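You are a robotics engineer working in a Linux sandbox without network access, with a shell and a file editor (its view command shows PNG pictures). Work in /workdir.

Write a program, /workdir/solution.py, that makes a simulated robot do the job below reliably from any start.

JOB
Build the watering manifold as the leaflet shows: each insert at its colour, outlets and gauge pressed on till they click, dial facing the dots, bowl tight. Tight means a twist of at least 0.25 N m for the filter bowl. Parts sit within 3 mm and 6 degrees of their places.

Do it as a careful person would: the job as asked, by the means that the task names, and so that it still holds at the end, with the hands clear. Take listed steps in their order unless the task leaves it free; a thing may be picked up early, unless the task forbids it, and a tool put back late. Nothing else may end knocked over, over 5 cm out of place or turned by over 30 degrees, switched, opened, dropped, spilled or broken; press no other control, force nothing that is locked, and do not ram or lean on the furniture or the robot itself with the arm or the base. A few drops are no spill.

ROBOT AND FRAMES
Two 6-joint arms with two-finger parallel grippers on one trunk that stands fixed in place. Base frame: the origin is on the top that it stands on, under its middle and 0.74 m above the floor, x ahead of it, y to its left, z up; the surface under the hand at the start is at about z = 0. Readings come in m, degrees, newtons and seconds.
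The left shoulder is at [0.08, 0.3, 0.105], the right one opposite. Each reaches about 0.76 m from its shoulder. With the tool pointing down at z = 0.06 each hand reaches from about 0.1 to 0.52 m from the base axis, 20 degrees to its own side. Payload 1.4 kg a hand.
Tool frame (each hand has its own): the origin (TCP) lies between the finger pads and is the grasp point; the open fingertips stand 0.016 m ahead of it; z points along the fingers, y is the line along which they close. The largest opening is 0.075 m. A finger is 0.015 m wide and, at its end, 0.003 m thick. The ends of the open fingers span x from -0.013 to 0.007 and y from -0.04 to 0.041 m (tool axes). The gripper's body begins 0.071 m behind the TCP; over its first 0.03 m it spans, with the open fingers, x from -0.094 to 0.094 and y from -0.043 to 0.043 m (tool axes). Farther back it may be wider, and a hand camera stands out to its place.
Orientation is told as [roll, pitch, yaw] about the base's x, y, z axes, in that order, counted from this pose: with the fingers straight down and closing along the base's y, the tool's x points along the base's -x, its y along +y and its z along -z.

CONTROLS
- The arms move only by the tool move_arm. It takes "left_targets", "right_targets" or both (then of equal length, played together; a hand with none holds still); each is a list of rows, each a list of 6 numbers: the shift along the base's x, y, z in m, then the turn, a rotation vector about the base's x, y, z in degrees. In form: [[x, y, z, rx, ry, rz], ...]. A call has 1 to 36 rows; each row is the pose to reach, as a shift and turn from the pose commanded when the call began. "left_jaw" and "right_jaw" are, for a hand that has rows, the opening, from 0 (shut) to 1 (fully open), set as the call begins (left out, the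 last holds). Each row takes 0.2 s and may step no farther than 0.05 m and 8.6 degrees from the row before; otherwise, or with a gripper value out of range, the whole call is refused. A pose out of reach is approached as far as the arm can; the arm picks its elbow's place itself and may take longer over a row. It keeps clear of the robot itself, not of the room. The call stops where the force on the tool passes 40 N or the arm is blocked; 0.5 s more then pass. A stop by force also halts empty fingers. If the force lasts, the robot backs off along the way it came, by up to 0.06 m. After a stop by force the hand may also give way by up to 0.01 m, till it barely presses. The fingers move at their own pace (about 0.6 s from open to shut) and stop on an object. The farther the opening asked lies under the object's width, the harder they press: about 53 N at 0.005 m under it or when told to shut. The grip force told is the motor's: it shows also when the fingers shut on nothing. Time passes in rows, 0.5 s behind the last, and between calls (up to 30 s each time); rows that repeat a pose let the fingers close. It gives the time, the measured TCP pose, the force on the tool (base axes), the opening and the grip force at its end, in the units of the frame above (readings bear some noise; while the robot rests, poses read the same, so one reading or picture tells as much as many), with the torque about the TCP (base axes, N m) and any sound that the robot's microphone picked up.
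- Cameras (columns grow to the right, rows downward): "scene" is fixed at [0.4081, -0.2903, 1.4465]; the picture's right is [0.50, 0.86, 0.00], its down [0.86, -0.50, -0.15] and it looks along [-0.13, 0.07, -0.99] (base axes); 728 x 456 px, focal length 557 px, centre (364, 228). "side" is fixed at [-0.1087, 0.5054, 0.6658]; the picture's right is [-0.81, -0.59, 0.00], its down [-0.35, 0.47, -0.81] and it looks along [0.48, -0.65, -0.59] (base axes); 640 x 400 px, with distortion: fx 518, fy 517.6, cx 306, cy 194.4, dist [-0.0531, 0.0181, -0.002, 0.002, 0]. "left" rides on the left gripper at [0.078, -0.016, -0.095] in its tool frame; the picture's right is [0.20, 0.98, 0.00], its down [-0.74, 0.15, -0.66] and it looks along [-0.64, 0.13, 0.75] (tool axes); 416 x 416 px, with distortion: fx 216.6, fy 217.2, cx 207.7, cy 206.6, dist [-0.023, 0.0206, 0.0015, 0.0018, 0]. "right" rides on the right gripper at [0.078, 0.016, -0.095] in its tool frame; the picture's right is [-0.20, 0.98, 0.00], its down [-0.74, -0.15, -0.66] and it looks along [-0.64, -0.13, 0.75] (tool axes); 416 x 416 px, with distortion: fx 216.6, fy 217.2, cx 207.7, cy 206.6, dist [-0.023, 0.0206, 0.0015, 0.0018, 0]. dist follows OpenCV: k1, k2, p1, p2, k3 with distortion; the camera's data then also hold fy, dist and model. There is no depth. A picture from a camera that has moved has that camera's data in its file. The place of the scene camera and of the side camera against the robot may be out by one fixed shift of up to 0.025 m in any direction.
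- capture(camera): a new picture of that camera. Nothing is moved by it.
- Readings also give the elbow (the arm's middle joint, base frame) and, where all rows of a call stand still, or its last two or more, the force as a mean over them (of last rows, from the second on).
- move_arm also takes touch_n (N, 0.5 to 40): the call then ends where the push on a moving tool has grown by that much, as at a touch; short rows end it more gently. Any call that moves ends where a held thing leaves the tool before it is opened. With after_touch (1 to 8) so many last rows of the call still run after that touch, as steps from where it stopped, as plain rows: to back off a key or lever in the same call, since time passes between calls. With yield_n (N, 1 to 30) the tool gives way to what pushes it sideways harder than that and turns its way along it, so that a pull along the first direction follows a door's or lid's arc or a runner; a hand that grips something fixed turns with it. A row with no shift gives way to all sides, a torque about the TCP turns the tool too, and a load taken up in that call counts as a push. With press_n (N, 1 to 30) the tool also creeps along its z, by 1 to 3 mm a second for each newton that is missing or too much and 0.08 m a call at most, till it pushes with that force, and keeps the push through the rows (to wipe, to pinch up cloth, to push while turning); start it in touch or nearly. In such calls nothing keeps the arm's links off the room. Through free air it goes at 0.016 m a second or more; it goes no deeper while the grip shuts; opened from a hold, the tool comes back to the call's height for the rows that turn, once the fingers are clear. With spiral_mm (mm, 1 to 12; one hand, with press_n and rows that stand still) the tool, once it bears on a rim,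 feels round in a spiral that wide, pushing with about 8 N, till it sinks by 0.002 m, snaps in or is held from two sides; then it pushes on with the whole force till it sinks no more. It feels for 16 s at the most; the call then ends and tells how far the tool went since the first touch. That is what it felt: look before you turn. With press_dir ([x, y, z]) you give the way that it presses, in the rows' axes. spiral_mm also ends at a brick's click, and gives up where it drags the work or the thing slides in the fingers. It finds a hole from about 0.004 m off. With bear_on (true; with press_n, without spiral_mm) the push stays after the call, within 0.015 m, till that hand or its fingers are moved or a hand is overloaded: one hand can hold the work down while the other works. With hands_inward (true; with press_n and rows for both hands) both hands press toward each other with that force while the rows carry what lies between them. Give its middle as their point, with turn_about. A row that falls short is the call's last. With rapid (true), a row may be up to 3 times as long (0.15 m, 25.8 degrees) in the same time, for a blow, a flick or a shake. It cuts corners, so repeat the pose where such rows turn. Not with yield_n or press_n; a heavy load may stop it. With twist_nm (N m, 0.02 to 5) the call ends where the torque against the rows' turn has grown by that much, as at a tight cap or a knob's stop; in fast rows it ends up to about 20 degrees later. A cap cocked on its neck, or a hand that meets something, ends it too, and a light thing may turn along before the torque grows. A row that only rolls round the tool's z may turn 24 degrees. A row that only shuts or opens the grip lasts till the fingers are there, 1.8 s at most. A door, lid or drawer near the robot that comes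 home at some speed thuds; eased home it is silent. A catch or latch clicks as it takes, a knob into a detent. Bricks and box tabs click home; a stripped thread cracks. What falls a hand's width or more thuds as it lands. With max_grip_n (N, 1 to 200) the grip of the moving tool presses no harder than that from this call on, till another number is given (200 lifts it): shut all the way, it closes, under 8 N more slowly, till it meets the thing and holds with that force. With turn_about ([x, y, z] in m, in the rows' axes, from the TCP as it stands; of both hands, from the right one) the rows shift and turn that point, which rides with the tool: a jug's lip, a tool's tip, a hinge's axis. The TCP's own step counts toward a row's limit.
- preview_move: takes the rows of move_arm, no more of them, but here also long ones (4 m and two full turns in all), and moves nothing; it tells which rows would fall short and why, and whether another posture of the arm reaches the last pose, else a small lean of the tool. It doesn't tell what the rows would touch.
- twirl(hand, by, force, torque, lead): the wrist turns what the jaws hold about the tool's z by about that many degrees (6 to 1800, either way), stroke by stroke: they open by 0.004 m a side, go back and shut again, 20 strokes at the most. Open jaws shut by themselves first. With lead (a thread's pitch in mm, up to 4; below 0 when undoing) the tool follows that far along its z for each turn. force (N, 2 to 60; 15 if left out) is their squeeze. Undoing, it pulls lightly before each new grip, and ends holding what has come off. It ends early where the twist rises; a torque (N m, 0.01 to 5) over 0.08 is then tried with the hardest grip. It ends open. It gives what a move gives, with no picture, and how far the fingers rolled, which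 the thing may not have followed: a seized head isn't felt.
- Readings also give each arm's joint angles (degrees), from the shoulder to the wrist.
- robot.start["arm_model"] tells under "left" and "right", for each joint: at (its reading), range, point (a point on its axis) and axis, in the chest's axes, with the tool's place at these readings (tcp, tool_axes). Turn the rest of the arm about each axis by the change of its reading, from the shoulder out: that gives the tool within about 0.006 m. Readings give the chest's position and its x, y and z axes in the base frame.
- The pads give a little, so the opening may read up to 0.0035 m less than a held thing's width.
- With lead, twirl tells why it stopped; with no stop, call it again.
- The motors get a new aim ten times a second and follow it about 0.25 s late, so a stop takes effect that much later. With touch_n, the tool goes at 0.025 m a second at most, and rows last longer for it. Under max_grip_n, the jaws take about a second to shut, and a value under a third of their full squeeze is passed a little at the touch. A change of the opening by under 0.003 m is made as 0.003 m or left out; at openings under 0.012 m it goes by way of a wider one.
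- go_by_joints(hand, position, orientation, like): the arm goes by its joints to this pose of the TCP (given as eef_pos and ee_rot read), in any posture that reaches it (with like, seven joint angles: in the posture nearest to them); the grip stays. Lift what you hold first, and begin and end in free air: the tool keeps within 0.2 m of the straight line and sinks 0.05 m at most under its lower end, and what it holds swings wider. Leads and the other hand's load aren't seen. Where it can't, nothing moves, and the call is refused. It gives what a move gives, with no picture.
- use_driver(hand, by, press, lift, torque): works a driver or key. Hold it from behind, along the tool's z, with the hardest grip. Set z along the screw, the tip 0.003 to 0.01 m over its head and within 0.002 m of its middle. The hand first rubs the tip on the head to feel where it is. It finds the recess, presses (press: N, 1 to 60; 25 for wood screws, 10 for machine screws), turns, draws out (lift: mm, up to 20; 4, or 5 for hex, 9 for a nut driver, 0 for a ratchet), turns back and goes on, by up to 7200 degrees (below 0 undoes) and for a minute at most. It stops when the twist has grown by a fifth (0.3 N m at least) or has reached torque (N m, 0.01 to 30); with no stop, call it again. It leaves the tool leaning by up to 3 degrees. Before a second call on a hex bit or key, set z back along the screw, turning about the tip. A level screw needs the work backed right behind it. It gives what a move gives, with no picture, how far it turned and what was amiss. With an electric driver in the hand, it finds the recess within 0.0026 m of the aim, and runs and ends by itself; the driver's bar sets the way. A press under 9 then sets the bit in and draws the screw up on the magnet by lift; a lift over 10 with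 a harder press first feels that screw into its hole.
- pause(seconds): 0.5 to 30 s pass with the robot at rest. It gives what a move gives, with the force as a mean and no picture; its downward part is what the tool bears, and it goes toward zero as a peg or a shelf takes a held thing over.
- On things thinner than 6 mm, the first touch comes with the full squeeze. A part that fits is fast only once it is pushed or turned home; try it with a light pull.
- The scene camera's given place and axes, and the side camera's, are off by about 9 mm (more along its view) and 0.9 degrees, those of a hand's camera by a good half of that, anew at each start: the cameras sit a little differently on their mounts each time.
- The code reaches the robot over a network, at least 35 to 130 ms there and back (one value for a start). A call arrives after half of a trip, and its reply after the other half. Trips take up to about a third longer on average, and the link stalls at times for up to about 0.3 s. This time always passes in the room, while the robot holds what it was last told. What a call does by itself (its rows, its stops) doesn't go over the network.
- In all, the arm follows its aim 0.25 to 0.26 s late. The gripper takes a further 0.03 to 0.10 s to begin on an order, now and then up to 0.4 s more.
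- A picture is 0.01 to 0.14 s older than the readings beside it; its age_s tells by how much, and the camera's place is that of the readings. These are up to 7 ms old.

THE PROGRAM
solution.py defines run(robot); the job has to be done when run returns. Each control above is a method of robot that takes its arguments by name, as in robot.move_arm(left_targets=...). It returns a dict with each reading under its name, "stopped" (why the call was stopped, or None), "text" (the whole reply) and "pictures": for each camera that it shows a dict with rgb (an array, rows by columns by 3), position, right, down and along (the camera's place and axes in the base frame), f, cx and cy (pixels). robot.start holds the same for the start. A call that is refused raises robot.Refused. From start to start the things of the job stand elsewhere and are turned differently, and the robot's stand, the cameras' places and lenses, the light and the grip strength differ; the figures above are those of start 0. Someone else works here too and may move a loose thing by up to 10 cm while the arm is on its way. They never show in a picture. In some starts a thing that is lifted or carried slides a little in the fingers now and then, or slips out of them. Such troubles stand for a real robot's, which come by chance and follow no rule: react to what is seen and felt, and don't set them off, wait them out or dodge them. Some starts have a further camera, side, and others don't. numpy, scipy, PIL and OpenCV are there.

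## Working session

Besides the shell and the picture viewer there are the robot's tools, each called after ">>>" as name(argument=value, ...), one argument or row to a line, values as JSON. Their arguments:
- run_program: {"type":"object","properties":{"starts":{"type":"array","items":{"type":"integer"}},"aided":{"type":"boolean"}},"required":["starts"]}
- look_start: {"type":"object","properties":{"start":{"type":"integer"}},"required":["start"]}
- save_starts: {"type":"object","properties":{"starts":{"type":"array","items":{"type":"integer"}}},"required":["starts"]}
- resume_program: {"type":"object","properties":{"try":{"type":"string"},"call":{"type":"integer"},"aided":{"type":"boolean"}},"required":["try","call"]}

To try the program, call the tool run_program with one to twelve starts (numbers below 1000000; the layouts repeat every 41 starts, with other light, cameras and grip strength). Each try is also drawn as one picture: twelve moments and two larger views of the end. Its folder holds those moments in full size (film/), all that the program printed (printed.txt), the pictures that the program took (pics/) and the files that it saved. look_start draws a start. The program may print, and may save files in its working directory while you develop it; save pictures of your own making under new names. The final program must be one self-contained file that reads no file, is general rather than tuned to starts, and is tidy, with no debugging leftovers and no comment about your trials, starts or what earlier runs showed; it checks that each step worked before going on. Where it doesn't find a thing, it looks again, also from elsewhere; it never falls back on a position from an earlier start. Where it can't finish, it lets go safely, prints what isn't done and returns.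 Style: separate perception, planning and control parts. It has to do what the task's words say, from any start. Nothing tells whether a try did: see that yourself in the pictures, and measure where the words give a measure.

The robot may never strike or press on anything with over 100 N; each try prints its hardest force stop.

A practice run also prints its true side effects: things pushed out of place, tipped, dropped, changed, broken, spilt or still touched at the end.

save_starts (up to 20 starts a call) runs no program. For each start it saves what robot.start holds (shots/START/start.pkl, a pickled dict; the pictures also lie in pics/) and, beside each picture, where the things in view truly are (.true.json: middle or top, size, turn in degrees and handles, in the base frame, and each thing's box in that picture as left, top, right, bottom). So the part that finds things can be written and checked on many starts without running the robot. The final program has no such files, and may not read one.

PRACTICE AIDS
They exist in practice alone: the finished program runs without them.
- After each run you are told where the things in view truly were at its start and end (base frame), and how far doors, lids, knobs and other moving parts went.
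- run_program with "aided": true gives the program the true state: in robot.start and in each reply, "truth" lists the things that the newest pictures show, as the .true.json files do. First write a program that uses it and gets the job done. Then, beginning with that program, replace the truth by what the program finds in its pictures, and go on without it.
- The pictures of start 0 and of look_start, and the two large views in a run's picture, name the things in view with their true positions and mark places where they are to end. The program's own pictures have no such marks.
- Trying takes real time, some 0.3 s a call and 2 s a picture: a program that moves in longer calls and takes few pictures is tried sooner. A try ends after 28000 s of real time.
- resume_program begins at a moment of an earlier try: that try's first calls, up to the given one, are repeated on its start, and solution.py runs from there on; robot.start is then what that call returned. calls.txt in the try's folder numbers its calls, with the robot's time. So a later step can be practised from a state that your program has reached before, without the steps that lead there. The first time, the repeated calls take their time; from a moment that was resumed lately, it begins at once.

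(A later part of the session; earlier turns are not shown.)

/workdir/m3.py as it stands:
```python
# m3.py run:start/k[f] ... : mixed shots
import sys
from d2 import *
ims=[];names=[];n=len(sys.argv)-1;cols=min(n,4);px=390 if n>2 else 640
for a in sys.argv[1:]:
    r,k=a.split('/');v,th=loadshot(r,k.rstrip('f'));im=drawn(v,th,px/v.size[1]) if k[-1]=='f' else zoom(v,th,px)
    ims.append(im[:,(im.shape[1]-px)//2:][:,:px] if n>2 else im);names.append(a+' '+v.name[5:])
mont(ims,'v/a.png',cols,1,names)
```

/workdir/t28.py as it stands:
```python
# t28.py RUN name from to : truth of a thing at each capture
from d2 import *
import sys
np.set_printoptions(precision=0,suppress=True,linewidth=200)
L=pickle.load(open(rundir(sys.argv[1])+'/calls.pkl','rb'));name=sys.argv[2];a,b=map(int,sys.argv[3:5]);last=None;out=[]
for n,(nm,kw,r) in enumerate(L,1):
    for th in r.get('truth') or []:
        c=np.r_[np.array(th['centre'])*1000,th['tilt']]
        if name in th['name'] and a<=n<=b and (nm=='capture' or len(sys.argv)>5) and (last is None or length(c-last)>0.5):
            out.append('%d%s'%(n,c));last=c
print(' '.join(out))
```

```bash
cd /workdir; cat src/e_control.py; cat d2.py | head -70; cat x0.py
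```

```text
# ======================================================================================
# Control
# ======================================================================================

PLAY = np.array([0.4, 0.5, 0.5, 0.25, 0.3, 0.3])    # how far each joint trails its command
STIFFNESS = np.array([80.0, 80, 80, 10, 10, 10])    # of each joint, N m per radian
BACKLASH = 0.16                                     # of the swing joint, unseen by its reading
STALL = 3.0                                         # how far the tool stays behind once it is held up
ROW_SHIFT, ROW_TURN, CALL_ROWS = 42.0, 7.5, 36


def told_tool(reply, side):
    pose = shift(*np.array(reply[f"{side}_eef_pos"]) * 1000)
    pose[:3, :3] = Rotation.from_euler("xyz", reply[f"{side}_ee_rot"], degrees=True).as_matrix()
    return pose @ DOWN


class Setback(Exception):
    """A step went wrong, but may be tried again."""


class Unseen(Setback):
    """No camera can be brought to show a place."""


class Arm:
    """One arm with its hand and camera. Poses are true ones, by way of the calibration."""

    def __init__(self, robot, side):
        self.robot, self.side = robot, side
        self.read, self.slack = None, 0.0
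        self.note(robot.start)
        self.aim = self.read        # the joint angles that are commanded
        self.adrift = False         # whether the aim is known only roughly
        self.trim = np.zeros(6)     # how much more than their play the joints have lately needed to be led by
        picture = robot.start["pictures"][side]
        self.calibration = Calibration(side, inverse(told_tool(robot.start, side)) @ told_camera(picture))
        mount = find_camera_mount([picture], self.calibration.mount, self.opening)
        if mount is not None:
            self.calibration.set_mount(mount)
        self.waiting = self.joints
        self.clicks = 0
        self.reluctance = 0.0       # added to the cost of each transfer that this arm makes

    def note(self, reply):
        read = solve_joints(self.side, told_tool(reply, self.side))
        if np.isnan(read).any():
            swing, shoulder, _, elbow, wrist, bend, roll = reply[f"{self.side}_joint angles"]
            sign = 1 if self.side == "right" else -1
            read = np.array([sign * swing, shoulder, elbow, wrist, sign * (bend - 90), sign * roll])
        if self.read is not None:
            self.slack = np.clip(self.slack - (read[0] - self.read[0]), -BACKLASH, BACKLASH)
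        self.read = read
        self.reply = reply  #DBG
        self.opening = reply[f"{self.side}_opening"] * 1000
        self.twist = reply[f"{self.side}_ft_torque"][2]
        self.force = np.array(reply[f"{self.side}_contact_force"])  #DBG
        return reply

    @property
    def joints(self):
        return self.read + (self.slack, 0, 0, 0, 0, 0)

    @property
    def tool(self):
        return self.calibration.tool(self.joints)

    def joints_for(self, tool):
        return self.calibration.readings_for(tool)

    def effects(self, point):
        """For each joint: how a degree of it shifts a point of the tool and turns the tool."""
        tool = self.tool
        return np.array([gap(tool, self.calibration.tool(self.joints + 0.1 * step), point) * 10 for step in np.eye(6)])

    def send(self, rows, jaw=None, **options):
        """Plays rows of shifts (mm) and turns, counted from the commanded pose."""
        arguments = {f"{self.side}_targets": (np.array(rows, float) * (0.001, 0.001, 0.001, 1, 1, 1)).tolist()}
        if jaw is not None:
            arguments[f"{self.side}_jaw"] = float(np.clip(jaw / FULL_OPENING, 0, 1))
        lead = self.aim - self.read
        try:
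            reply = self.note(self.robot.move_arm(**arguments, **options))
        except self.robot.Refused as refusal:
            raise Setback(f"a move was refused: {refusal}") from refusal
        self.clicks += any(sound in str(reply.get("heard")) for sound in ("snap", "click"))
        if reply["stopped"]:
            self.aim, self.adrift = self.read, False
            raise Setback(f"the {self.side} arm was {reply['stopped']}")
        if any("out of reach" in key for key in reply):
            self.aim, self.adrift = self.read + lead, True
            raise Setback(f"the {self.side} arm fell short")

    def play(self, aims, **options):
        """Commands the joints through the aims."""
        aims = np.clip(aims, JOINT_LOW - 1, JOINT_HIGH + 1)
        poses = [forward(self.side, aim) for aim in self.paced([self.aim, *aims])]
        while len(poses) > 1:
            self.send([gap(poses[0], pose) for pose in poses[1:CALL_ROWS + 1]], **options)
            poses = poses[CALL_ROWS:]
        self.aim = aims[-1]

    def follow(self, path, **options):
        """Runs the joints through the path, leading each by its play."""
        trend = np.tanh(np.diff([self.joints, *path], axis=0) / 0.15)
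        self.play(path + PLAY * trend + self.trim, **options)
        self.trim = np.clip(self.trim + np.clip(0.3 * np.abs(trend[-1]) * (path[-1] - self.joints), -0.2, 0.2), -1, 1)

    def paced(self, aims):
        """The aims, with as many in between as the limits of a row ask for."""
        paced = [aims[0]]
        for start, end in zip(aims, aims[1:]):
            for count in itertools.count(1):
                steps = np.linspace(start, end, count + 1)
                poses = [forward(self.side, step) for step in steps]
                gaps = np.array([gap(a, b) for a, b in zip(poses, poses[1:])])
                if length(gaps[:, :3]).max() < ROW_SHIFT and length(gaps[:, 3:]).max() < ROW_TURN:
                    break
            paced += list(steps[1:])
        return paced

    def line(self, goal, step=15.0, **options):
        """Moves the tool straight to the goal."""
        start = self.tool
        way = gap(start, goal)
        count = int(max(length(way[:3]) / step, length(way[3:]) / 6)) + 1
        path = [self.joints_for(nudged(start, way * k / count)) for k in range(1, count + 1)]
        if joint_margin(np.array(path)).min() < -2:
            raise Setback(f"the {self.side} arm doesn't reach that far")
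        self.follow(path, **options)

    def settle(self, goal, within=0.7, point=(0, 0, 0), tries=6):
        """Corrects the pose until a point of the tool is within so many mm of its goal."""
        weights = np.array([1, 1, 0.4, 0.7, 0.7, 0.4])
        for _ in range(tries):
            tool = self.tool
            miss = gap(tool, goal, point) * weights
            if length(miss) < within:
                break
            effect = self.effects(point) * weights
            self.follow([self.joints + np.linalg.solve(effect @ effect.T + 0.2 * np.eye(6), effect @ miss)])

    def grip(self, opening, force=200):
        self.send([np.zeros(6)], opening, max_grip_n=force)

    def bending(self, point):
        """How far each joint gives for each newton that a point of the tool bears straight down."""
        return -self.effects(point)[:, 2] / 1000 / RAD / STIFFNESS / RAD

    def push(self, force, point):
        """Bears straight down on a point of the tool, leading each joint by what it gives."""
        bent = force * self.bending(point)
        aim = self.read + bent + PLAY * np.tanh(bent * RAD * STIFFNESS / 0.1)
        self.play(np.linspace(self.aim, aim, 4)[1:])
        self.trim = np.zeros(6)

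    def descend(self, tools):
        """Lowers the tool through the poses, two at a time, till it stays behind them since it bears on something."""
        for k in range(0, len(tools), 2):
            self.follow([self.joints_for(tool) for tool in tools[k:k + 2]])
            if self.tool[2, 3] - tools[k:k + 2][-1][2, 3] > STALL:
                break

    def relax(self):
        """Stops bearing on what the hand touches."""
        self.play([self.read])
        self.trim = np.zeros(6)

    def come_to_rest(self):
        for _ in range(8):
            before = self.tool
            self.note(self.robot.pause(seconds=0.5))
            if length(gap(before, self.tool)) < 0.5:
                break

    def find_aim(self):
        """In free air the arm comes to rest where it is commanded."""
        if self.adrift:
            self.come_to_rest()
            self.aim, self.adrift = self.read, False
        self.trim = np.zeros(6)

    def look(self):
        self.come_to_rest()
        picture = self.robot.capture(camera=self.side)["pictures"][self.side]
        view = View(picture, self.tool @ self.calibration.mount)
        view.picture = picture  #DBG
        hide_gripper(view, self.tool, self.opening)
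        return view
import pickle,json,time,cv2,numpy as np
from sol import *
from mont import mont
np.set_printoptions(precision=2,suppress=True,linewidth=170)
def gam(im,g=.7): return (255*(np.clip(im,0,255)/255.)**g).astype(np.uint8)
def start(k): return pickle.load(open(f'shots/{k}/start.pkl','rb'))
def truth(k): return json.load(open(f'shots/{k}/pics/000_scene.true.json'))['things']
KIND={'barbed outlet':'outlet','filter screen':'screen','seal ring':'ring','filter bowl':'bowl','pressure gauge':'gauge','insert strip':'strip','tool case':'case','ring rest':'rest','coiled garden hose':'hose',**{c+' flow insert':c for c in COLOURS}}
def overlay(view,items,sc=2,box=None,col=(255,0,255)):
    x0,y0,x1,y1=box or (0,0,*view.size)
    src=gam(view.rgb[...,::-1]*(.75+.25*view.open[...,None]))
    im=cv2.warpAffine(src,np.array([[sc,0,-x0*sc+(sc-1)/2],[0,sc,-y0*sc+(sc-1)/2]],float),(int((x1-x0)*sc),int((y1-y0)*sc)),flags=cv2.INTER_CUBIC)
    for shape,pose in items:
        for p in visible_pieces(shape,pose,view.eye):
            u=(view.project(place(pose,p.points))-[x0,y0]+.5)*sc-.5
            h=cv2.convexHull(np.clip(u,-3000,3000).astype(np.float32))[:,0];h=np.vstack([h,h[:1]])
            run=np.r_[0,np.cumsum(length(np.diff(h,axis=0)))];s=np.arange(0,min(run[-1],8000),5)
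            for a,b in zip(np.interp(s,run,h[:,0]),np.interp(s,run,h[:,1])):
                if 0<=a<im.shape[1]-1 and 0<=b<im.shape[0]-1: im[int(round(b)),int(round(a))]=col
    return im
def crop(view,shape,pose,px=240,items=(),minr=14):
    u=view.project(place(pose,shape.points));c=(u.min(0)+u.max(0))/2;r=max((u.max(0)-u.min(0)).max()*.75,minr)
    im=overlay(view,[(shape,pose),*items],px/(2*r),(c[0]-r,c[1]-r,c[0]+r,c[1]+r));return cv2.resize(im,(px,px))
def caps(run,cam=None):
    L=pickle.load(open(f'runs/{run}/log.pkl','rb'))
    return [(t[2],r['pictures'][t[1]]) for t,r in L if t[0]=='cap' and cam in(None,t[1])]
def told(r,side):
    P=shift(*np.array(r[side+'_eef_pos'])*1000);P[:3,:3]=Rotation.from_euler('xyz',r[side+'_ee_rot'],degrees=True).as_matrix();return P@DOWN
def resting(kind,x,y,yaw,how,z=0):
    S=SHAPES[kind]
    if how=='up': return flat(x,y,yaw,z)
    r=np.abs(S.points[:,1]).max()
    return flat(x,y,yaw,r)@turn(1,90)@turn(2,how if not isinstance(how,str) else 0)@shift(z=-S.middle[2])
def plot(x,y,t,sc=60,w=300,h=200,line=False,c=None):
    im=np.full((h,w,3),255,np.uint8);x0,x1=np.min(x),np.max(x)+1e-9
    for k in(-1,0,1):cv2.line(im,(0,int(h/2-k*sc)),(w,int(h/2-k*sc)),(180,180,180))
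    for yy,col in zip(np.atleast_2d(y),[(200,0,0),(0,0,220),(0,150,0)]):
        P=np.c_[10+(w-20)*(np.array(x)-x0)/(x1-x0),h/2-sc*np.array(yy)].astype(np.int32)
        for p in P: cv2.circle(im,tuple(map(int,p)),2,col,-1)
        if line: cv2.polylines(im,[P],False,col)
    cv2.putText(im,t+' %.1f..%.1f'%(x0,x1),(3,12),0,.4,(0,0,0));cv2.rectangle(im,(0,0),(w-1,h-1),(0,0,0));return im
def robot_hide(v,S,margin=5):
    for side in('left','right'):
        q=solve_joints(side,told_tool(S,side));hide_arm(v,side,q,margin)
import glob
def rundir(r): return glob.glob('/workdir/runs/%03d_start%s'%(int(str(r).split(':')[0]),(str(r).split(':')+['*'])[1]))[0]
def loadshot(r,k):
    f=glob.glob(rundir(r)+'/p%03d_*.pkl'%int(k))[0];p,pose,things,tr,n=pickle.load(open(f,'rb'));v=View(p,pose);v.name=f.split('/')[-1][:-4];v.n=n;v.truth=tr;return v,things
def drawn(v,things,sc,box=None):
    im=overlay(v,[],sc,box);x0,y0=box[:2] if box else(0,0);o=im.copy()
    for t in things:
        if not v.in_front(t.points).all(): continue
        for p in visible_pieces(t.shape,t.pose,v.eye):
            u=(v.project(place(t.pose,p.points))-[x0,y0]+.5)*sc-.5
            cv2.polylines(o,[(cv2.convexHull(np.clip(u,-3000,3000).astype(np.float32))*16).astype(np.int32)],True,(255,0,255),1,cv2.LINE_AA,4)
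    return cv2.addWeighted(im,.5,o,.5,0)
def zoom(v,things,px=380,kind=None):
    t=things[0] if len(things)==1 else min([t for t in things if t.kind in PARTS and v.in_front(t.middle)[0]],key=lambda t:length(v.project(t.middle)-v.centre+(0,70))+1000*(t.kind not in v.name))
    u=v.project(t.points);c=(u.min(0)+u.max(0))/2;r=max((u.max(0)-u.min(0)).max()*.85,30)
    return cv2.resize(drawn(v,things,px/(2*r),(c[0]-r,c[1]-r,c[0]+r,c[1]+r)),(px,px))
def offline(path):
    import copy
    S=pickle.load(open('/workdir/runs/'+path,'rb'));job=Job.__new__(Job);job.robot=None;job.world=S['world'];job.arms=[]
    for d in S['arms']: a=Arm.__new__(Arm);a.__dict__.update(d);a.robot=None;a.reply={};job.arms.append(a)
    job.load=S['load'] and Load(job.arms[S['load'][0]],*S['load'][1:]);return job
import sys,pickle,os,time,sol,copy
np.set_printoptions(precision=1,suppress=True,linewidth=190)
class Spy:
    def __init__(s,r): s.r=r;s.start=r.start;s.Refused=r.Refused;s.log=[];s.n=0;s.t=0;s.truth=r.start.get('truth')
    def __getattr__(s,name):
        f=getattr(s.r,name)
        def g(**kw):
            out=f(**kw);s.n+=1;s.t=out.get('t',s.t)
            s.log.append((name,kw,{k:v for k,v in out.items() if k not in('pictures',)}))
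            if out.get('truth'): s.truth=out['truth']
            ex={k:v for k,v in out.items() if not k.startswith(('stopped in','left_','right_','chest','right joints','left joints')) and k not in('text','truth','pictures','t','taken','stops so far') and v is not None}
            if ex: print('    #',s.n,name,ex)
            return out
        return g
PIC=[0];SPY=[None]
def tidy(a):
    if isinstance(a,(tuple,list)): return '('+' '.join(map(tidy,a))+')'
    return '%.3g'%a if isinstance(a,float) else str(a)
def trace(*a): print('%d/%.0fs'%(SPY[0].n,SPY[0].t),*map(tidy,a))
def shot(v,things,tag):
    PIC[0]+=1;name='p%03d_%s'%(PIC[0],tag)
    cv2.imwrite(name+'.jpg',overlay(v,[(t.shape,t.pose) for t in things if v.in_front(t.points).all()],1.5 if v.size[0]<500 else 1.3))
    pickle.dump((v.picture,v.pose,things,SPY[0].truth,SPY[0].n),open(name+'.pkl','wb'))
def truth_near(pose):
    return [(t['name'].split()[-1],np.array(t['centre'])*1000,t['tilt'],t['yaw']) for t in SPY[0].truth or [] if length(np.array(t['centre'][:2])*1000-pose[:2,3]-(12,-1))<30]
sol.truth_near=truth_near;sol.trace=trace;sol.shot=shot
def save(job,tag):
    state=dict(world=copy.copy(job.world),arms=[{k:v for k,v in a.__dict__.items() if k not in('robot','reply')} for a in job.arms],n=SPY[0].n,load=job.load and (job.arms.index(job.load.arm),job.load.kind,job.load.grasp,job.load.anchor))
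    pickle.dump(state,open('state_%s.pkl'%tag,'wb'));print('saved',tag,SPY[0].n)
sol.checkpoint=lambda job,seat:save(job,seat.name.replace(' at the','').replace(' ','_'))
def restore(robot,path):
    S=pickle.load(open('/workdir/runs/'+path,'rb'));job=Job.__new__(Job);job.begun=job.astray=job.misled=job.missed=None;job.robot=robot;job.world=S['world'];job.arms=[]
    for d in S['arms']: a=Arm.__new__(Arm);a.clicks=0;a.trim=np.zeros(6);a.adrift=False;a.__dict__.update(d);a.robot=robot;a.reply={};job.arms.append(a)
    job.load=S['load'] and Load(job.arms[S['load'][0]],*S['load'][1:]);SPY[0].n=S['n'];return job
def run(robot):
    sys.stdout=open('out.txt','w',1);robot=SPY[0]=Spy(robot)
    try: main(robot)
    except Exception:
        import traceback;print(traceback.format_exc())
    print('END',robot.n,robot.t,time.process_time());pickle.dump(robot.log,open('calls.pkl','wb'))
```

```bash
cd /workdir; ls runs/033_start114/*.jpg | xargs -n1 basename | sed -n 108,145p | tr '\n' ' '; ./py t28.py 33:114 gauge 860 935 | cut -c1-200 | head -40
```

```text
p108_load.jpg p109_verify.jpg p110_inspect_bowl.jpg p111_pregrasp.jpg p112_load.jpg p113_load.jpg p114_pregrasp.jpg p115_load.jpg p116_load.jpg p117_load.jpg p118_load.jpg p119_load.jpg p120_verify.jpg p121_inspect_gauge.jpg p122_pregrasp.jpg p123_load.jpg p124_load.jpg p125_pregrasp.jpg p126_load.jpg p127_survey.jpg p128_survey.jpg p129_search_gauge.jpg p130_inspect_gauge.jpg p131_pregrasp.jpg p132_load.jpg p133_load.jpg p134_pregrasp.jpg p135_load.jpg p136_survey.jpg p137_survey.jpg p138_search_gauge.jpg p139_search_gauge.jpg p140_search_gauge.jpg p141_search_gauge.jpg p142_search_gauge.jpg p143_search_gauge.jpg p144_search_gauge.jpg p145_search_gauge.jpg 864[ 225. -582.   10.   90.] 871[ 224. -582.   31.   90.] 876[ 207.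 -615.   10.   90.] 897[ 206. -614.   31.   90.] 900[ 183. -482.   42.   92.] 914[ 187. -482.   10.   90.] 921[ 187. -485.   33.   90
```

```bash
cd /workdir; ./py m3.py 33:114/121f 33:114/123f 33:114/125f 33:114/126f 33:114/134f 33:114/135f 33:114/138f 33:114/139f
```

```text
(no output)
```

View /workdir/v/a.png

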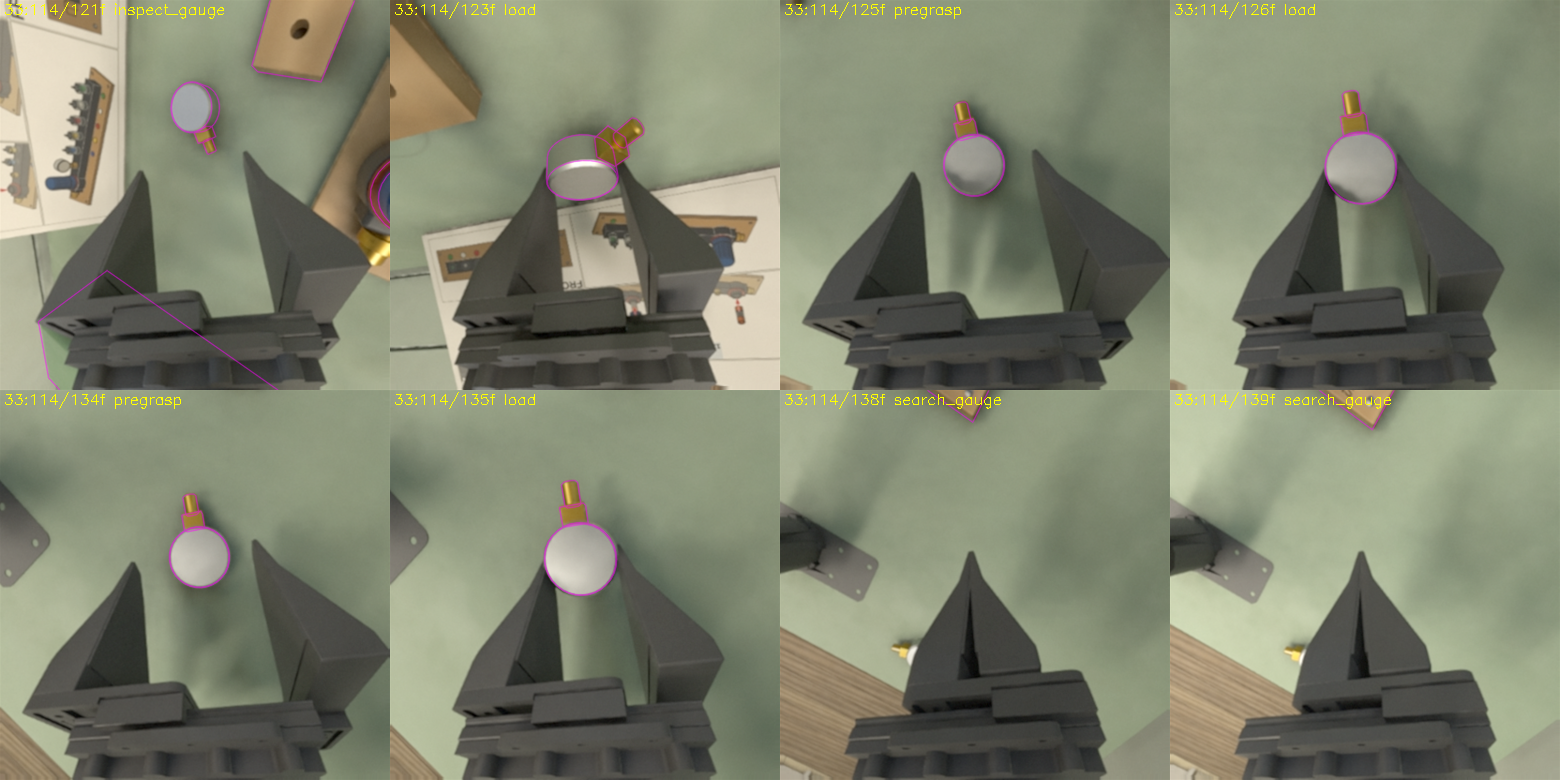

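```bash
cd /workdir; for d in runs/03[123]_*; do echo "$d: $(sed -n '/===== gauge/,$p' $d/out.txt | grep -a -e ' fetch ' -e ' load ' -e 'SETBACK' -e gripped | sed -E 's/^[0-9]+\/[0-9]+s //; s/fetch \[[^]]*\] /\n   F /; s/load (\[[^]]*\]).*/L\1/; s/gripped/g/; s/SETBACK/!!/' | cut -c1-70 | tr '\n' ' ' | sed 's/    F/\n   F/g' | cut -c1-200)"; done 2>/dev/null | head -120
```

```text
runs/031_start10: 
runs/031_start11: 
   F 0.376 3.51 ((r -24 0)) [17.3 -0.  51.1] 33 g 19.1 L[-0.5 -0.  -0.1  2.   1.4  0. ] L[-0.6 -0.4  0.2  0.2  1.4 -0.8] L[-0.6 -0.3  0.2  0.2  1.5 -1. ] L[-0.4 -0.3  0.   0.4  1.1 -0.8] 
runs/031_start12: 
   F 90.1 17 ((r -110 90) (r -58 0) (r -24 0)) [41.3  0.  -5.4] 57 g 42.7 L[-1.  -1.   0.7  0.3 -0.1 -0.6] L[-0.8 -0.8  0.1  0.8  0.3 -1.1] 
   F 90 12.4 ((r -58 0) (r -24 0)) [39.2  0.  36.3] 57 g 42.5 L[-1.8 -0.6  1.1 -2.2  5.2  1.2] L[-0.6  0.2 -0.6  0.3 -0.9  0.2] L[-0.2  0.2 -0.6  0.2 -0.3  0.9] L[ 0.3  0.3 -1.   0.2  1.   1.1] L[ 0.3
   F 0 3.36 ((r -24 0)) [17.3 -0.  51.1] 33 g 19.2 L[ 0.1 -0.1 -0.3  0.6 -0.5 -1.6] L[ 0.2 -0.2 -0.6  0.5  0.1 -1. ] 
runs/031_start15: 
   F 90 17.9 ((r -110 90) (r -58 0) (r -24 0)) [ 28.2 -34.5   2.6] 57 g 42.4 L[-1.9  0.1  1.1 -0.4 -1.3 -0.9] L[-1.6  0.2  0.7 -0.2 -1.  -0.7] 
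   F 90 12.7 ((r -58 0) (r -24 0)) [39.2  0.  36.3] 57 g 42.4 L[-0.8  0.8  0.  -0.4  3.8  0.7] L[-0.1  0.7 -0.1 -0.  -2.8  1. ] L[ 0.1  0.7 -0.2  0.3 -2.2  1.1] L[ 0.2  0.7 -0.4  0.3 -2.1  1.1] L[ 0.1
   F 0 3.49 ((r -24 0)) [17.3 -0.  51.1] 33 g 19.2 L[-1.2  0.5 -0.3  1.7  0.6 -0.4] L[-0.6  0.5 -0.5 -0.9  0.3 -0.5] 
runs/031_start17: 
   F 90 17 ((r -110 90) (r -58 0) (r -24 0)) [41.3  0.  -5.4] 57 g 42.6 L[-1.5 -0.2  0.5  0.9 -0.5 -1. ] L[-1.1 -0.5  0.1 -0.5  0.4  1. ] 
   F 90 12.4 ((r -58 0) (r -24 0)) [39.2  0.  36.3] 57 g 42.6 L[-0.8 -0.1  2.4 -1.8  6.9  1.2] L[ 0.1  0.7 -1.1  2.1 -2.6 -0.3] L[ 1.1  0.4 -1.7  2.1 -5.4 -0.4] L[ 0.4  0.7 -1.3  1.7 -1.5 -0.1] L[ 1.3
   F 0 3.6 ((r -24 0)) [17.3 -0.  51.1] 33 g 19.2 L[-0.8  0.4  0.2  1.   0.5  0.1] L[ 4.5  0.3 -3.6  0.5  4.9  2.7] 
runs/031_start18: 
   F 90 13.3 ((r -58 0) (r -24 0)) [39.2  0.  36.3] 57 g 42.5 L[-0.4 -0.6  1.4  0.3 -0.4 -1. ] L[ 0.7 -0.  -1.2  1.5 -1.1 -0.7] L[ 0.8 -0.  -1.2  1.6 -1.1 -0.7] L[ 0.6  0.1 -1.2  1.3 -1.7 -0.9] L[ 0.7
   F 0 3.39 ((r -24 0)) [17.3 -0.  51.1] 33 g 19.1 L[-0.7 -0.1 -0.2  0.1  0.1  0.1] L[-0.2  0.2 -0.4 -0.1 -0.1 -0.4] 
runs/031_start20: 
   F 0.117 5.13 ((r 0 0)) [ 1.   0.  57.5] 51 g 42.8 L[ 0.  -0.5  0.1  0.1  0.3 -0.7] L[ 0.  -0.5  0.3 -0.4  0.  -0.8] L[ 0.  -0.5  0.3 -0.3  0.  -0.7] L[ 0.  -0.4  0.3 -0.4  0.  -0.7] 
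runs/031_start21: 
runs/031_start24: 
   F 0.141 5.57 ((r 0 0)) [ 1.   0.  57.5] 51 g 42.6 L[-0.1 -0.6  0.2 -0.7 -0.1 -0.6] L[ 0.2 -0.6 -0.2 -0.6  0.2 -0.7] L[ 0.2 -0.6 -0.2 -0.8  0.3 -0.7] L[ 0.1 -0.5  0.  -0.9  0.1 -0.7] L[ 0.  -0.6  0.
   F 0 3.09 ((r -24 0)) [17.3 -0.  51.1] 33 g 19.3 L[-0.6 -0.3 -1.5  1.1 -0.2  1.8] L[-0.5 -0.8 -1.2 -0.5  1.4  0.3] 
runs/031_start4: 
   F 90 16.9 ((r 70 90) (r -58 0) (r -24 0)) [-43.3   0.   25.4] 57 g 43 L[-0.1 -0.2  0.4 -0.2 -1.  -0.5] L[-0.4 -0.1  0.7  0.8 -0.7 -0.5] 
   F 90 12.3 ((r -58 0) (r -24 0)) [39.2  0.  36.3] 57 g 42.4 L[-0.9 -0.5  3.4 -0.6  5.2  0.5] L[ 1.6  0.5 -2.2  1.6 -2.3 -0.2] L[ 0.9  0.7 -1.   1.7 -2.2 -0.5] L[ 0.9  0.7 -0.8  1.8 -1.6 -0.8] L[ 0.5
   F 0 3.22 ((r -24 0)) [17.3 -0.  51.1] 33 g 19.2 L[-0.8  0.4 -0.8  1.1  1.5  0.9] L[ 0.1 -0.3 -1.5  0.1  0.8  0.8] 
runs/031_start6: 
   F 89.9 17 ((r -122 90) (r -58 0) (r -24 0)) [ 39.2   0.  -11.3] 57 g 43 L[-1.7 -0.5 -1.6  0.5 -0.3 -1.6] L[-1.4 -1.  -1.8  0.2  0.4  1. ] 
   F 90 12.3 ((r -58 0) (r -24 0)) [39.2  0.  36.3] 57 g 43 L[-0.1 -1.1  0.1 -1.   1.8  1.2] L[ 1.7 -0.4 -3.6  0.1 -4.7  0.6] L[ 0.8  0.2 -1.5  0.5 -1.3  0.8] L[ 1.   0.2 -1.6  0.4 -0.8  0.6] L[ 0.4  
   F 0 3.31 ((r -24 0)) [17.3 -0.  51.1] 33 g 19.3 L[-0.6 -0.2 -0.4  0.5  1.   1.2] L[-0.1 -0.6 -0.8 -0.5  1.1 -0. ] 
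runs/031_start9: 
runs/032_start10: 
   F 89.9 17 ((r -122 90) (r -58 0) (r -24 0)) [ 39.2   0.  -11.3] 57 g 42.9 L[-0.3 -0.1 -0.8  1.   0.4 -1.4] L[ 0.2 -0.1 -1.6  1.   0.4 -1.1] 
   F 90 12.3 ((r -58 0) (r -24 0)) [39.2  0.  36.3] 57 g 42.6 L[-0.2 -0.8  0.9 -0.6  4.3  0.9] L[ 0.9 -0.2 -1.5  0.6 -1.7 -0.1] L[ 1.1 -0.3 -1.7  0.7 -1.9  0.3] L[ 1.1 -0.3 -1.5  0.7 -1.3  0.1] L[ 0.9
   F 0 3.33 ((r -24 0)) [17.3 -0.  51.1] 33 g 19.4 L[-1.5  0.  -1.2  0.9  1.3  0.4] L[-1.  -0.3 -1.5  0.6  0.8 -1.4] 
runs/032_start15: 
   F 90 18.4 ((r -110 90) (r -58 0) (r -24 0)) [ 28.2 -34.5   2.6] 57 g 42.4 L[-1.5  0.   0.9  0.4 -1.7 -1. ] L[-1.8 -0.1  1.4  0.4 -1.2 -0.9] 
   F 90 13.3 ((r -58 0) (r -24 0)) [37.2 -0.  33.8] 57 g 42.7 L[-4.4  0.6  0.5 -2.4  2.6  3.9] L[ 1.8  0.5 -1.6  1.1 -3.7 -0.4] L[ 2.1  0.7 -2.1  0.8 -4.6 -0.5] L[ 1.2 -0.1 -1.3 -1.1 -3.   0.6] L[ 1. 
   F 0 4.78 ((r -24 0)) [17.3 -0.  51.1] 33 g 19.2 L[-3.8  0.4  6.2 -1.4 -2.4  2.3] L[-3.3  0.5 -2.5  0.  -0.8 -1.8] 
runs/032_start21: 
   F 0.27 6.15 ((r -12 0)) [ 8.4  0.  54. ] 33 !! it isn't where it was seen  
   F 0.043 7 ((r -12 0)) [ 8.4  0.  54. ] 33 !! it isn't where it was seen  
   F 0.401 6.26 ((r -12 0)) [ 8.4  0.  54. ] 33 !! it isn't where it was seen  
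   F 0.0975 6.87 ((r -12 0)) [ 8.4  0.  54. ] 33 !! it isn't where it was seen  
   F 0.416 6.18 ((r -12 0)) [ 8.4  0.  54. ] 33 !! it isn't where it was seen  
   F 0.0484 6.94 ((r -12 0)) [ 8.4  0.  54. ] 33 !! it isn't where it was seen  
   F 0.429 6.19 ((r -12 0)) [ 8.4  0.  54. ] 33 !! it isn't where it was seen  
   F 0.0974 6.95 ((r -12 0)) [ 8.4  0.  54. ] 33 !! it isn't where it was seen  
runs/032_start27: 
   F 85.1 19.7 ((r -70 90) (r -58 0) (r -24 0)) [43.3  0.  27.9] 51 g 43.1 L[-2.  -0.8  2.1  0.4  1.9 -3.8] L[-2.2 -0.8  1.7  0.7  1.1 -4.1] 
   F 90 12.3 ((r -58 0) (r -24 0)) [39.2  0.  36.3] 57 g 42.9 L[-1.6 -0.5  1.5 -1.4  4.3  1.4] L[ 0.3  0.3 -1.5  0.1 -2.4  1.1] L[ 0.7  0.3 -1.7 -0.  -0.4  1. ] L[ 0.   0.5 -0.9 -0.1 -0.4  0.5] L[ 0.2
   F 0 3.38 ((r -24 0)) [17.3 -0.  51.1] 33 g 19.4 L[ 0.4  0.1 -0.8  2.6 -0.1  0.2] L[-0.4 -0.3 -0.4  0.1  0.4 -0.7] 
runs/032_start28: 
   F 90 18 ((r 90 90) (r -58 0) (r -24 0)) [-39.8 -19.   12.5] 57 g 42.6 L[-0.9 -0.   0.2 -0.4 -1.8 -0.2] L[-0.8 -0.   0.1 -0.2 -1.5 -0.3] 
   F 90 12.3 ((r -58 0) (r -24 0)) [39.2  0.  36.3] 57 g 42.9 L[ 0.4 -0.8  0.7 -0.3  5.4  0.3] L[ 0.8 -0.  -1.2  1.  -2.2 -0.4] L[ 1.7 -0.3 -2.4  1.2 -2.8  0.1] L[ 1.8 -0.3 -2.4  1.  -2.2  0.1] L[ 1.5
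   F 0 3.32 ((r -24 0)) [17.3 -0.  51.1] 33 g 19.4 L[-1.3 -0.   1.5 -0.8  0.8  1.5] L[-3.3 -0.2 -0.1 -0.3 12.7  0. ] 
runs/032_start29: 
   F 0.205 5.37 ((r -12 0)) [10.4 -0.  56.5] 51 g 42.4 L[-0.1  0.2  0.2 -1.2  1.   0.1] L[ 0.3  0.1 -0.2 -0.8  0.2  0.2] L[ 0.3  0.1 -0.2 -0.8  0.2  0.3] L[ 0.1 -0.2 -0.   0.2  0.   0. ] L[ 0.1 -0.1 -
   F 0 2.95 ((r 0 0)) [-1.  0. 55.] 33 g 19.2 L[-0.5  0.3 -0.9  1.4 -0.   0.3] L[-0.2  0.3 -1.   1.1  2.1  0.1] 
runs/032_start33: 
   F 90.1 16.8 ((r -110 90) (r -58 0) (r -24 0)) [41.3  0.  -5.4] 57 g 42.7 L[-1.3 -0.4  0.8  1.5 -0.7 -0.8] L[ 0.2 -0.4 -1.2 -0.5  0.6  1.4] 
   F 90 12.3 ((r -58 0) (r -24 0)) [39.2  0.  36.3] 57 g 42.5 L[-1.6  0.   0.6 -0.3 -1.   1. ] L[-0.8  0.2 -1.5 -0.3 -1.7  1.6] L[-1.4  0.2 -1.  -0.4 -3.1  1.3] L[-0.9  0.2 -1.4 -0.3 -1.6  1.4] L[-0.6
   F 0 3.31 ((r -24 0)) [17.3 -0.  51.1] 33 g 19.3 L[-0.   0.1 -1.   1.5 -0.   0.6] L[-0.3 -0.3 -1.  -0.1 -1.  -0.9] 
runs/032_start34: 
   F 90 17.5 ((r 70 90) (r -58 0) (r -24 0)) [-26.2 -34.5  22.4] 57 g 42.9 L[-1.  -0.3  0.4 -0.8 -1.9 -0.5] L[-0.6 -0.5  0.  -0.9 -1.6 -0.5] 
   F 90 12.4 ((r -58 0) (r -24 0)) [39.2  0.  36.3] 57 g 42.9 L[-0.1 -1.2  0.2  0.3  5.1  0.2] L[ 1.1 -0.7 -2.5  1.3 -2.3 -0.8] L[ 1.4 -0.6 -2.7  1.3 -2.1 -0.4] L[ 1.4 -0.6 -2.7  1.3 -2.1 -0.4] L[ 1.1
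   F 0 3.33 ((r -24 0)) [17.3 -0.  51.1] 33 g 19.2 L[-0.1 -0.  -1.9  1.2  0.9  0.4] L[-5.5 -0.8  3.1 -0.5  3.6 -1.7] 
runs/032_start35: 
   F 90.1 17.1 ((r -70 90) (r -58 0) (r -24 0)) [41.3  0.  25.4] 57 g 42.6 L[-0.2 -0.  -0.8 -0.3  5.2  1. ] L[-0.6 -0.6  0.2 -1.7  5.3  1.7] 
   F 90 12.3 ((r -58 0) (r -24 0)) [39.2  0.  36.3] 57 g 42.5 L[-0.8 -0.7  0.  -2.8  5.1  1.5] L[ 0.3 -0.  -2.3 -0.5 -2.3  1. ] L[ 0.3 -0.1 -2.4  0.2 -3.3  1.7] L[ 0.2 -0.2 -2.3  0.2 -3.3  1.6] L[-0. 
   F 0 3.3 ((r -24 0)) [17.3 -0.  51.1] 33 g 19.2 L[-0.9 -0.9  1.3 -1.5 -1.   0.7] L[-0.1 -0.6 -3.1 -0.6 -0.2 -0.6] 
runs/032_start38: 
   F 90 17 ((r 90 90) (r -58 0) (r -24 0)) [-46.   0.  10.] 57 g 43 L[-1.1  0.4  0.6  0.5 -0.7 -1.2] L[-0.9  0.5  0.4  0.3 -0.8 -1. ] 
   F 90 12.4 ((r -58 0) (r -24 0)) [39.2  0.  36.3] 57 g 43 L[ 0.2 -0.9  2.6 -0.3  4.5  0.1] L[ 2.1 -0.1 -0.3  1.  -2.5  0.1] L[ 2.2 -0.2 -0.4  0.9 -2.1  0.1] L[ 2.1 -0.1 -0.3  1.  -2.   0.1] L[ 2.2 -
   F 0 3.38 ((r -24 0)) [17.3 -0.  51.1] 33 g 19.4 L[-0.9  0.3 -0.2  0.6  0.7  0.2] L[ 0.  -0.2 -0.2  1.2  1.4 -1.7] 
runs/032_start6: 
   F 90 17 ((r 124 90) (r -58 0) (r -24 0)) [-38.3   0.  -15.2] 57 g 43 L[-1.5 -0.5  2.8  0.3 -4.1 -2. ] L[-1.4 -0.5  2.6  0.4 -3.7 -1.7] 
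   F 90 12.3 ((r -58 0) (r -24 0)) [39.2  0.  36.3] 57 g 43 L[-0.1 -0.7  2.6 -0.7  4.6  0.6] L[ 1.1 -0.  -0.1  0.1 -1.9  0.7] L[ 1.2 -0.  -0.2  0.3 -1.7  0.9] L[ 1.3  0.1 -0.2  0.  -1.   0.7] L[ 1.2  
   F 0 3.31 ((r -24 0)) [17.3 -0.  51.1] 33 g 19.3 L[-1.1  0.4 -0.2  0.6  1.2  0.3] L[-0.5 -0.2 -0.5 -0.5  0.7 -0.4] 
runs/032_start9: 
   F 0.0583 2.64 ((r 0 0)) [-1.  0. 55.] 33 g 19.2 L[-4.6  1.3 -3.3  1.3 20.4  2.8] L[ 0.1 -0.  -0.3  0.6  1.8  0.4] L[ 0.1 -0.  -0.1  0.7  0.8  0.5] L[-0.   0.  -0.1  0.9  0.6  0.6] L[-0.6  0.1 -0.5 
   F 0 2.77 ((r 0 0)) [-1.  0. 55.] 33 g 0 !! the fingers didn't get hold of it  !! it isn't where it was seen  !! it isn't where it was seen  !! the hand can't get at it  
   F 84.1 17.8 ((r -70 90) (r -58 0) (r -24 0)) [43.3  0.  27.9] 57 g 43.2 L[-0.6 -0.1 -1.8  1.   0.1 -0. ] L[-2.7 -0.8  0.4 -1.1 -2.8 -0.7] 
   F 90 12.4 ((r -58 0) (r -24 0)) [39.2  0.  36.3] 57 g 42.5 L[-0.   0.   2.4 -1.9  6.9  0.6] L[ 0.4  0.7 -0.9  2.2 -3.5 -0.8] L[ 0.3  0.7 -0.3  1.8 -4.7 -0.9] L[ 1.1  0.8 -1.3  1.4 -5.5 -0.4] L[-0.1
   F 0 3.41 ((r -24 0)) [17.3 -0.  51.1] 33 g 19.2 L[-3.8 -0.5  0.6  1.9  1.3  0.9] L[ 0.3  0.6  0.3 -0.5 -0.3  0.2] 
runs/033_start103: 
   F 0.0444 9.53 ((r -12 0)) [ 8.4  0.  54. ] 33 !! it isn't where it was seen  
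   F 0.181 9.31 ((r -12 0)) [ 8.4  0.  54. ] 33 g 19.1 L[-0. -0.  0. -0.  0. -0.] L[-0.4  0.3 -0.3  1.7 -1.   1.6] L[-0.2  0.3  0.1  1.5  0.3  1.5] L[ 0.9  0.5  1.6  1.7 -0.3  1.2] L[ 0.3  0.5  1.5  1
   F 0 3.09 ((r -24 0)) [17.3 -0.  51.1] 33 g 19.1 L[-0.9 -0.  -1.5  2.7 -0.  -1.3] L[-0.1  0.1 -1.4  2.6  5.1 -0.7] 
runs/033_start114: 
   F 90 17.6 ((r -110 90) (r -58 0) (r -24 0)) [28.2 34.5  2.6] 57 g 42.6 L[-1.7 -0.6 -0.2 -0.2 -1.3  0.7] L[-1.4 -0.6  0.  -0.6 -3.   0.1] 
   F 90 12.3 ((r -58 0) (r -24 0)) [39.2  0.  36.3] 57 g 42.6 L[-0.2 -0.2  3.  -1.3  5.1  1.5] !! the right arm was stopped in row 4 (right hand): the held thing lef 
   F 90 16.8 ((r -90 90) (r -58 0) (r -24 0)) [44.  0. 10.] 57 g 42.6 L[ 0.1 -0.2  0.8 -0.  -1.   0.4] L[ 0.1 -0.2  0.7  0.3 -0.9  0.6] 
   F 90 12.3 ((r -58 0) (r -24 0)) [39.2  0.  36.3] 57 g 42.9 L[-0.3 -0.3  1.1 -1.3  5.6  1.5] !! the right arm was stopped in row 7 (right hand): the held thing lef !! it isn't seen anywhere  !! it i
runs/033_start125: !! the hand can't get at it  !! the hand can't get at it  !! the hand can't get at it  !! the hand can't get at it  !! the hand can't get at it  !! the hand can't get at it  !! the hand can't get at i
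runs/033_start136: 
   F 95.9 12.6 ((r -110 90) (r -58 0)) [28.2 34.5  2.6] 57 g 42.6 L[-2.5 -0.3 -0.  -0.1 -4.6  3.2] L[-2.1 -0.4 -1.  -1.7 -4.5  2.9] 
   F 90 6.46 ((r -58 0)) [39.2  0.  36.3] 57 g 42.6 L[-1.7 -0.2  0.8 -0.7  1.1  0.1] L[ 0.1  0.2 -1.1 -0.4  3.5  0.3] L[-0.9  0.  -0.3 -0.3  0.3  0.1] L[-0.7  0.1 -0.4 -0.1  1.2  0. ] 
runs/033_start147: 
   F 0.0991 5.64 ((r 0 0)) [ 1.   0.  57.5] 51 g 42.7 L[-2.5 -0.2 -0.5 -0.7  0.1 -0.3] L[-2.  -0.1 -1.  -0.9  0.3 -0.2] L[-2.1 -0.  -0.9 -1.3  0.2 -0.1] L[-2.1 -0.2 -1.  -0.4  0.1 -0. ] L[-2.2 -0.2 -0
   F 0 3.09 ((r -24 0)) [17.3 -0.  51.1] 33 g 19.3 L[-1.7 -0.   0.7 -0.3  1.5 -0.1] L[ 0.3 -0.  -0.8 -0.  -0.  -1.4] 
runs/033_start158: 
   F 90 17.1 ((r 70 90) (r -58 0) (r -24 0)) [-43.3   0.   25.4] 57 g 42.6 L[ 0.9 -0.7 -0.6 -1.9 -0.5  0.4] L[ 0.3 -0.1  0.3  0.8 -1.1  0.2] 
   F 90 12.3 ((r -58 0) (r -24 0)) [39.2  0.  36.3] 57 g 42.6 L[ 0.3 -0.4  2.6 -0.7  3.2  0.9] L[ 1.6  0.2 -0.4  0.5 -3.9  0.5] L[ 1.9  0.2 -0.9  0.6 -4.   0.9] L[ 2.1  0.3 -0.9  0.6 -3.1  0.9] L[ 2. 
   F 0 3.32 ((r -24 0)) [17.3 -0.  51.1] 33 g 19.2 L[-0.   0.5 -0.6  1.7  0.2  0.7] L[-0.6 -0.   0.1 -0.2  0.5 -0.6] 
runs/033_start169: 
   F 0.34 8.7 ((r 0 0) (r 0 0)) [-1.  0. 55.] 57 g 43 L[-1.2 -0.3  1.   0.1  4.   2.4] L[ 0.2 -0.  -0.9 -0.6 -1.8 -1.2] L[ 0.1  0.1 -0.8 -0.4 -2.5  0.2] L[ 0.  -0.  -0.9 -0.  -2.7  0. ] L[-0.  -0.2 -0
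   F 0 3.8 ((r 0 0)) [-1.  0. 55.] 33 g 19.2 L[ 0.  -0.1 -0.5 -0.1  0.1 -0.1] L[-0.8 -0.  -0.9 -0.3  0.7 -0.1] 
runs/033_start180: 
   F 89.9 17.9 ((r 70 90) (r -58 0) (r -24 0)) [-43.3   0.   25.4] 57 !! it isn't where it was seen  
   F 90.1 17.9 ((r 70 90) (r -58 0) (r -24 0)) [-43.3   0.   25.4] 57 g 43 L[ 1.2 -0.  -1.1  1.2  3.   0.1] L[-0.8 -0.4  1.4  0.8 -1.6  0. ] 
   F 90 13.2 ((r -58 0) (r -24 0)) [37.2 -0.  33.8] 57 g 43 L[ 0.7 -1.   0.9  0.1  3.4 -0.3] L[ 2.1 -0.3 -1.2  1.3 -2.5 -0.7] L[ 2.5 -0.5 -1.6  1.2 -2.6 -0.4] L[ 1.8 -0.2 -0.9  1.3 -2.4 -1. ] L[ 2.2 -
   F 0 3.37 ((r -24 0)) [17.3 -0.  51.1] 33 g 19.3 L[-0.9  0.2 -2.4  1.3  1.1  0.1] L[-5.2 -0.1  2.  -1.   5.9 -1.3] 
runs/033_start191: 
   F 86.9 20 ((r -70 90) (r -58 0) (r -24 0)) [43.3  0.  27.9] 51 g 43.2 L[-2.   0.3  1.   0.1  0.5  0.5] L[-2.   0.2  1.   0.3 -0.   0.7] 
   F 90 12.3 ((r -58 0) (r -24 0)) [39.2  0.  36.3] 57 g 43.2 L[-1.1 -0.6  1.3 -1.7  1.4  1.7] L[-0.7  0.4  0.5  0.3 -1.7  0.5] L[-0.5  0.4  0.4  0.5 -1.4  0.6] L[-0.9  0.4  0.7  0.5 -2.4  0.5] L[-0.2
   F 0 3.36 ((r -24 0)) [17.3 -0.  51.1] 33 g 19.2 L[ 0.6  0.   0.1  0.4  0.1 -1.1] L[ 0.8 -0.5  4.  -0.3 15.9  0.5] 
runs/033_start202: 
```

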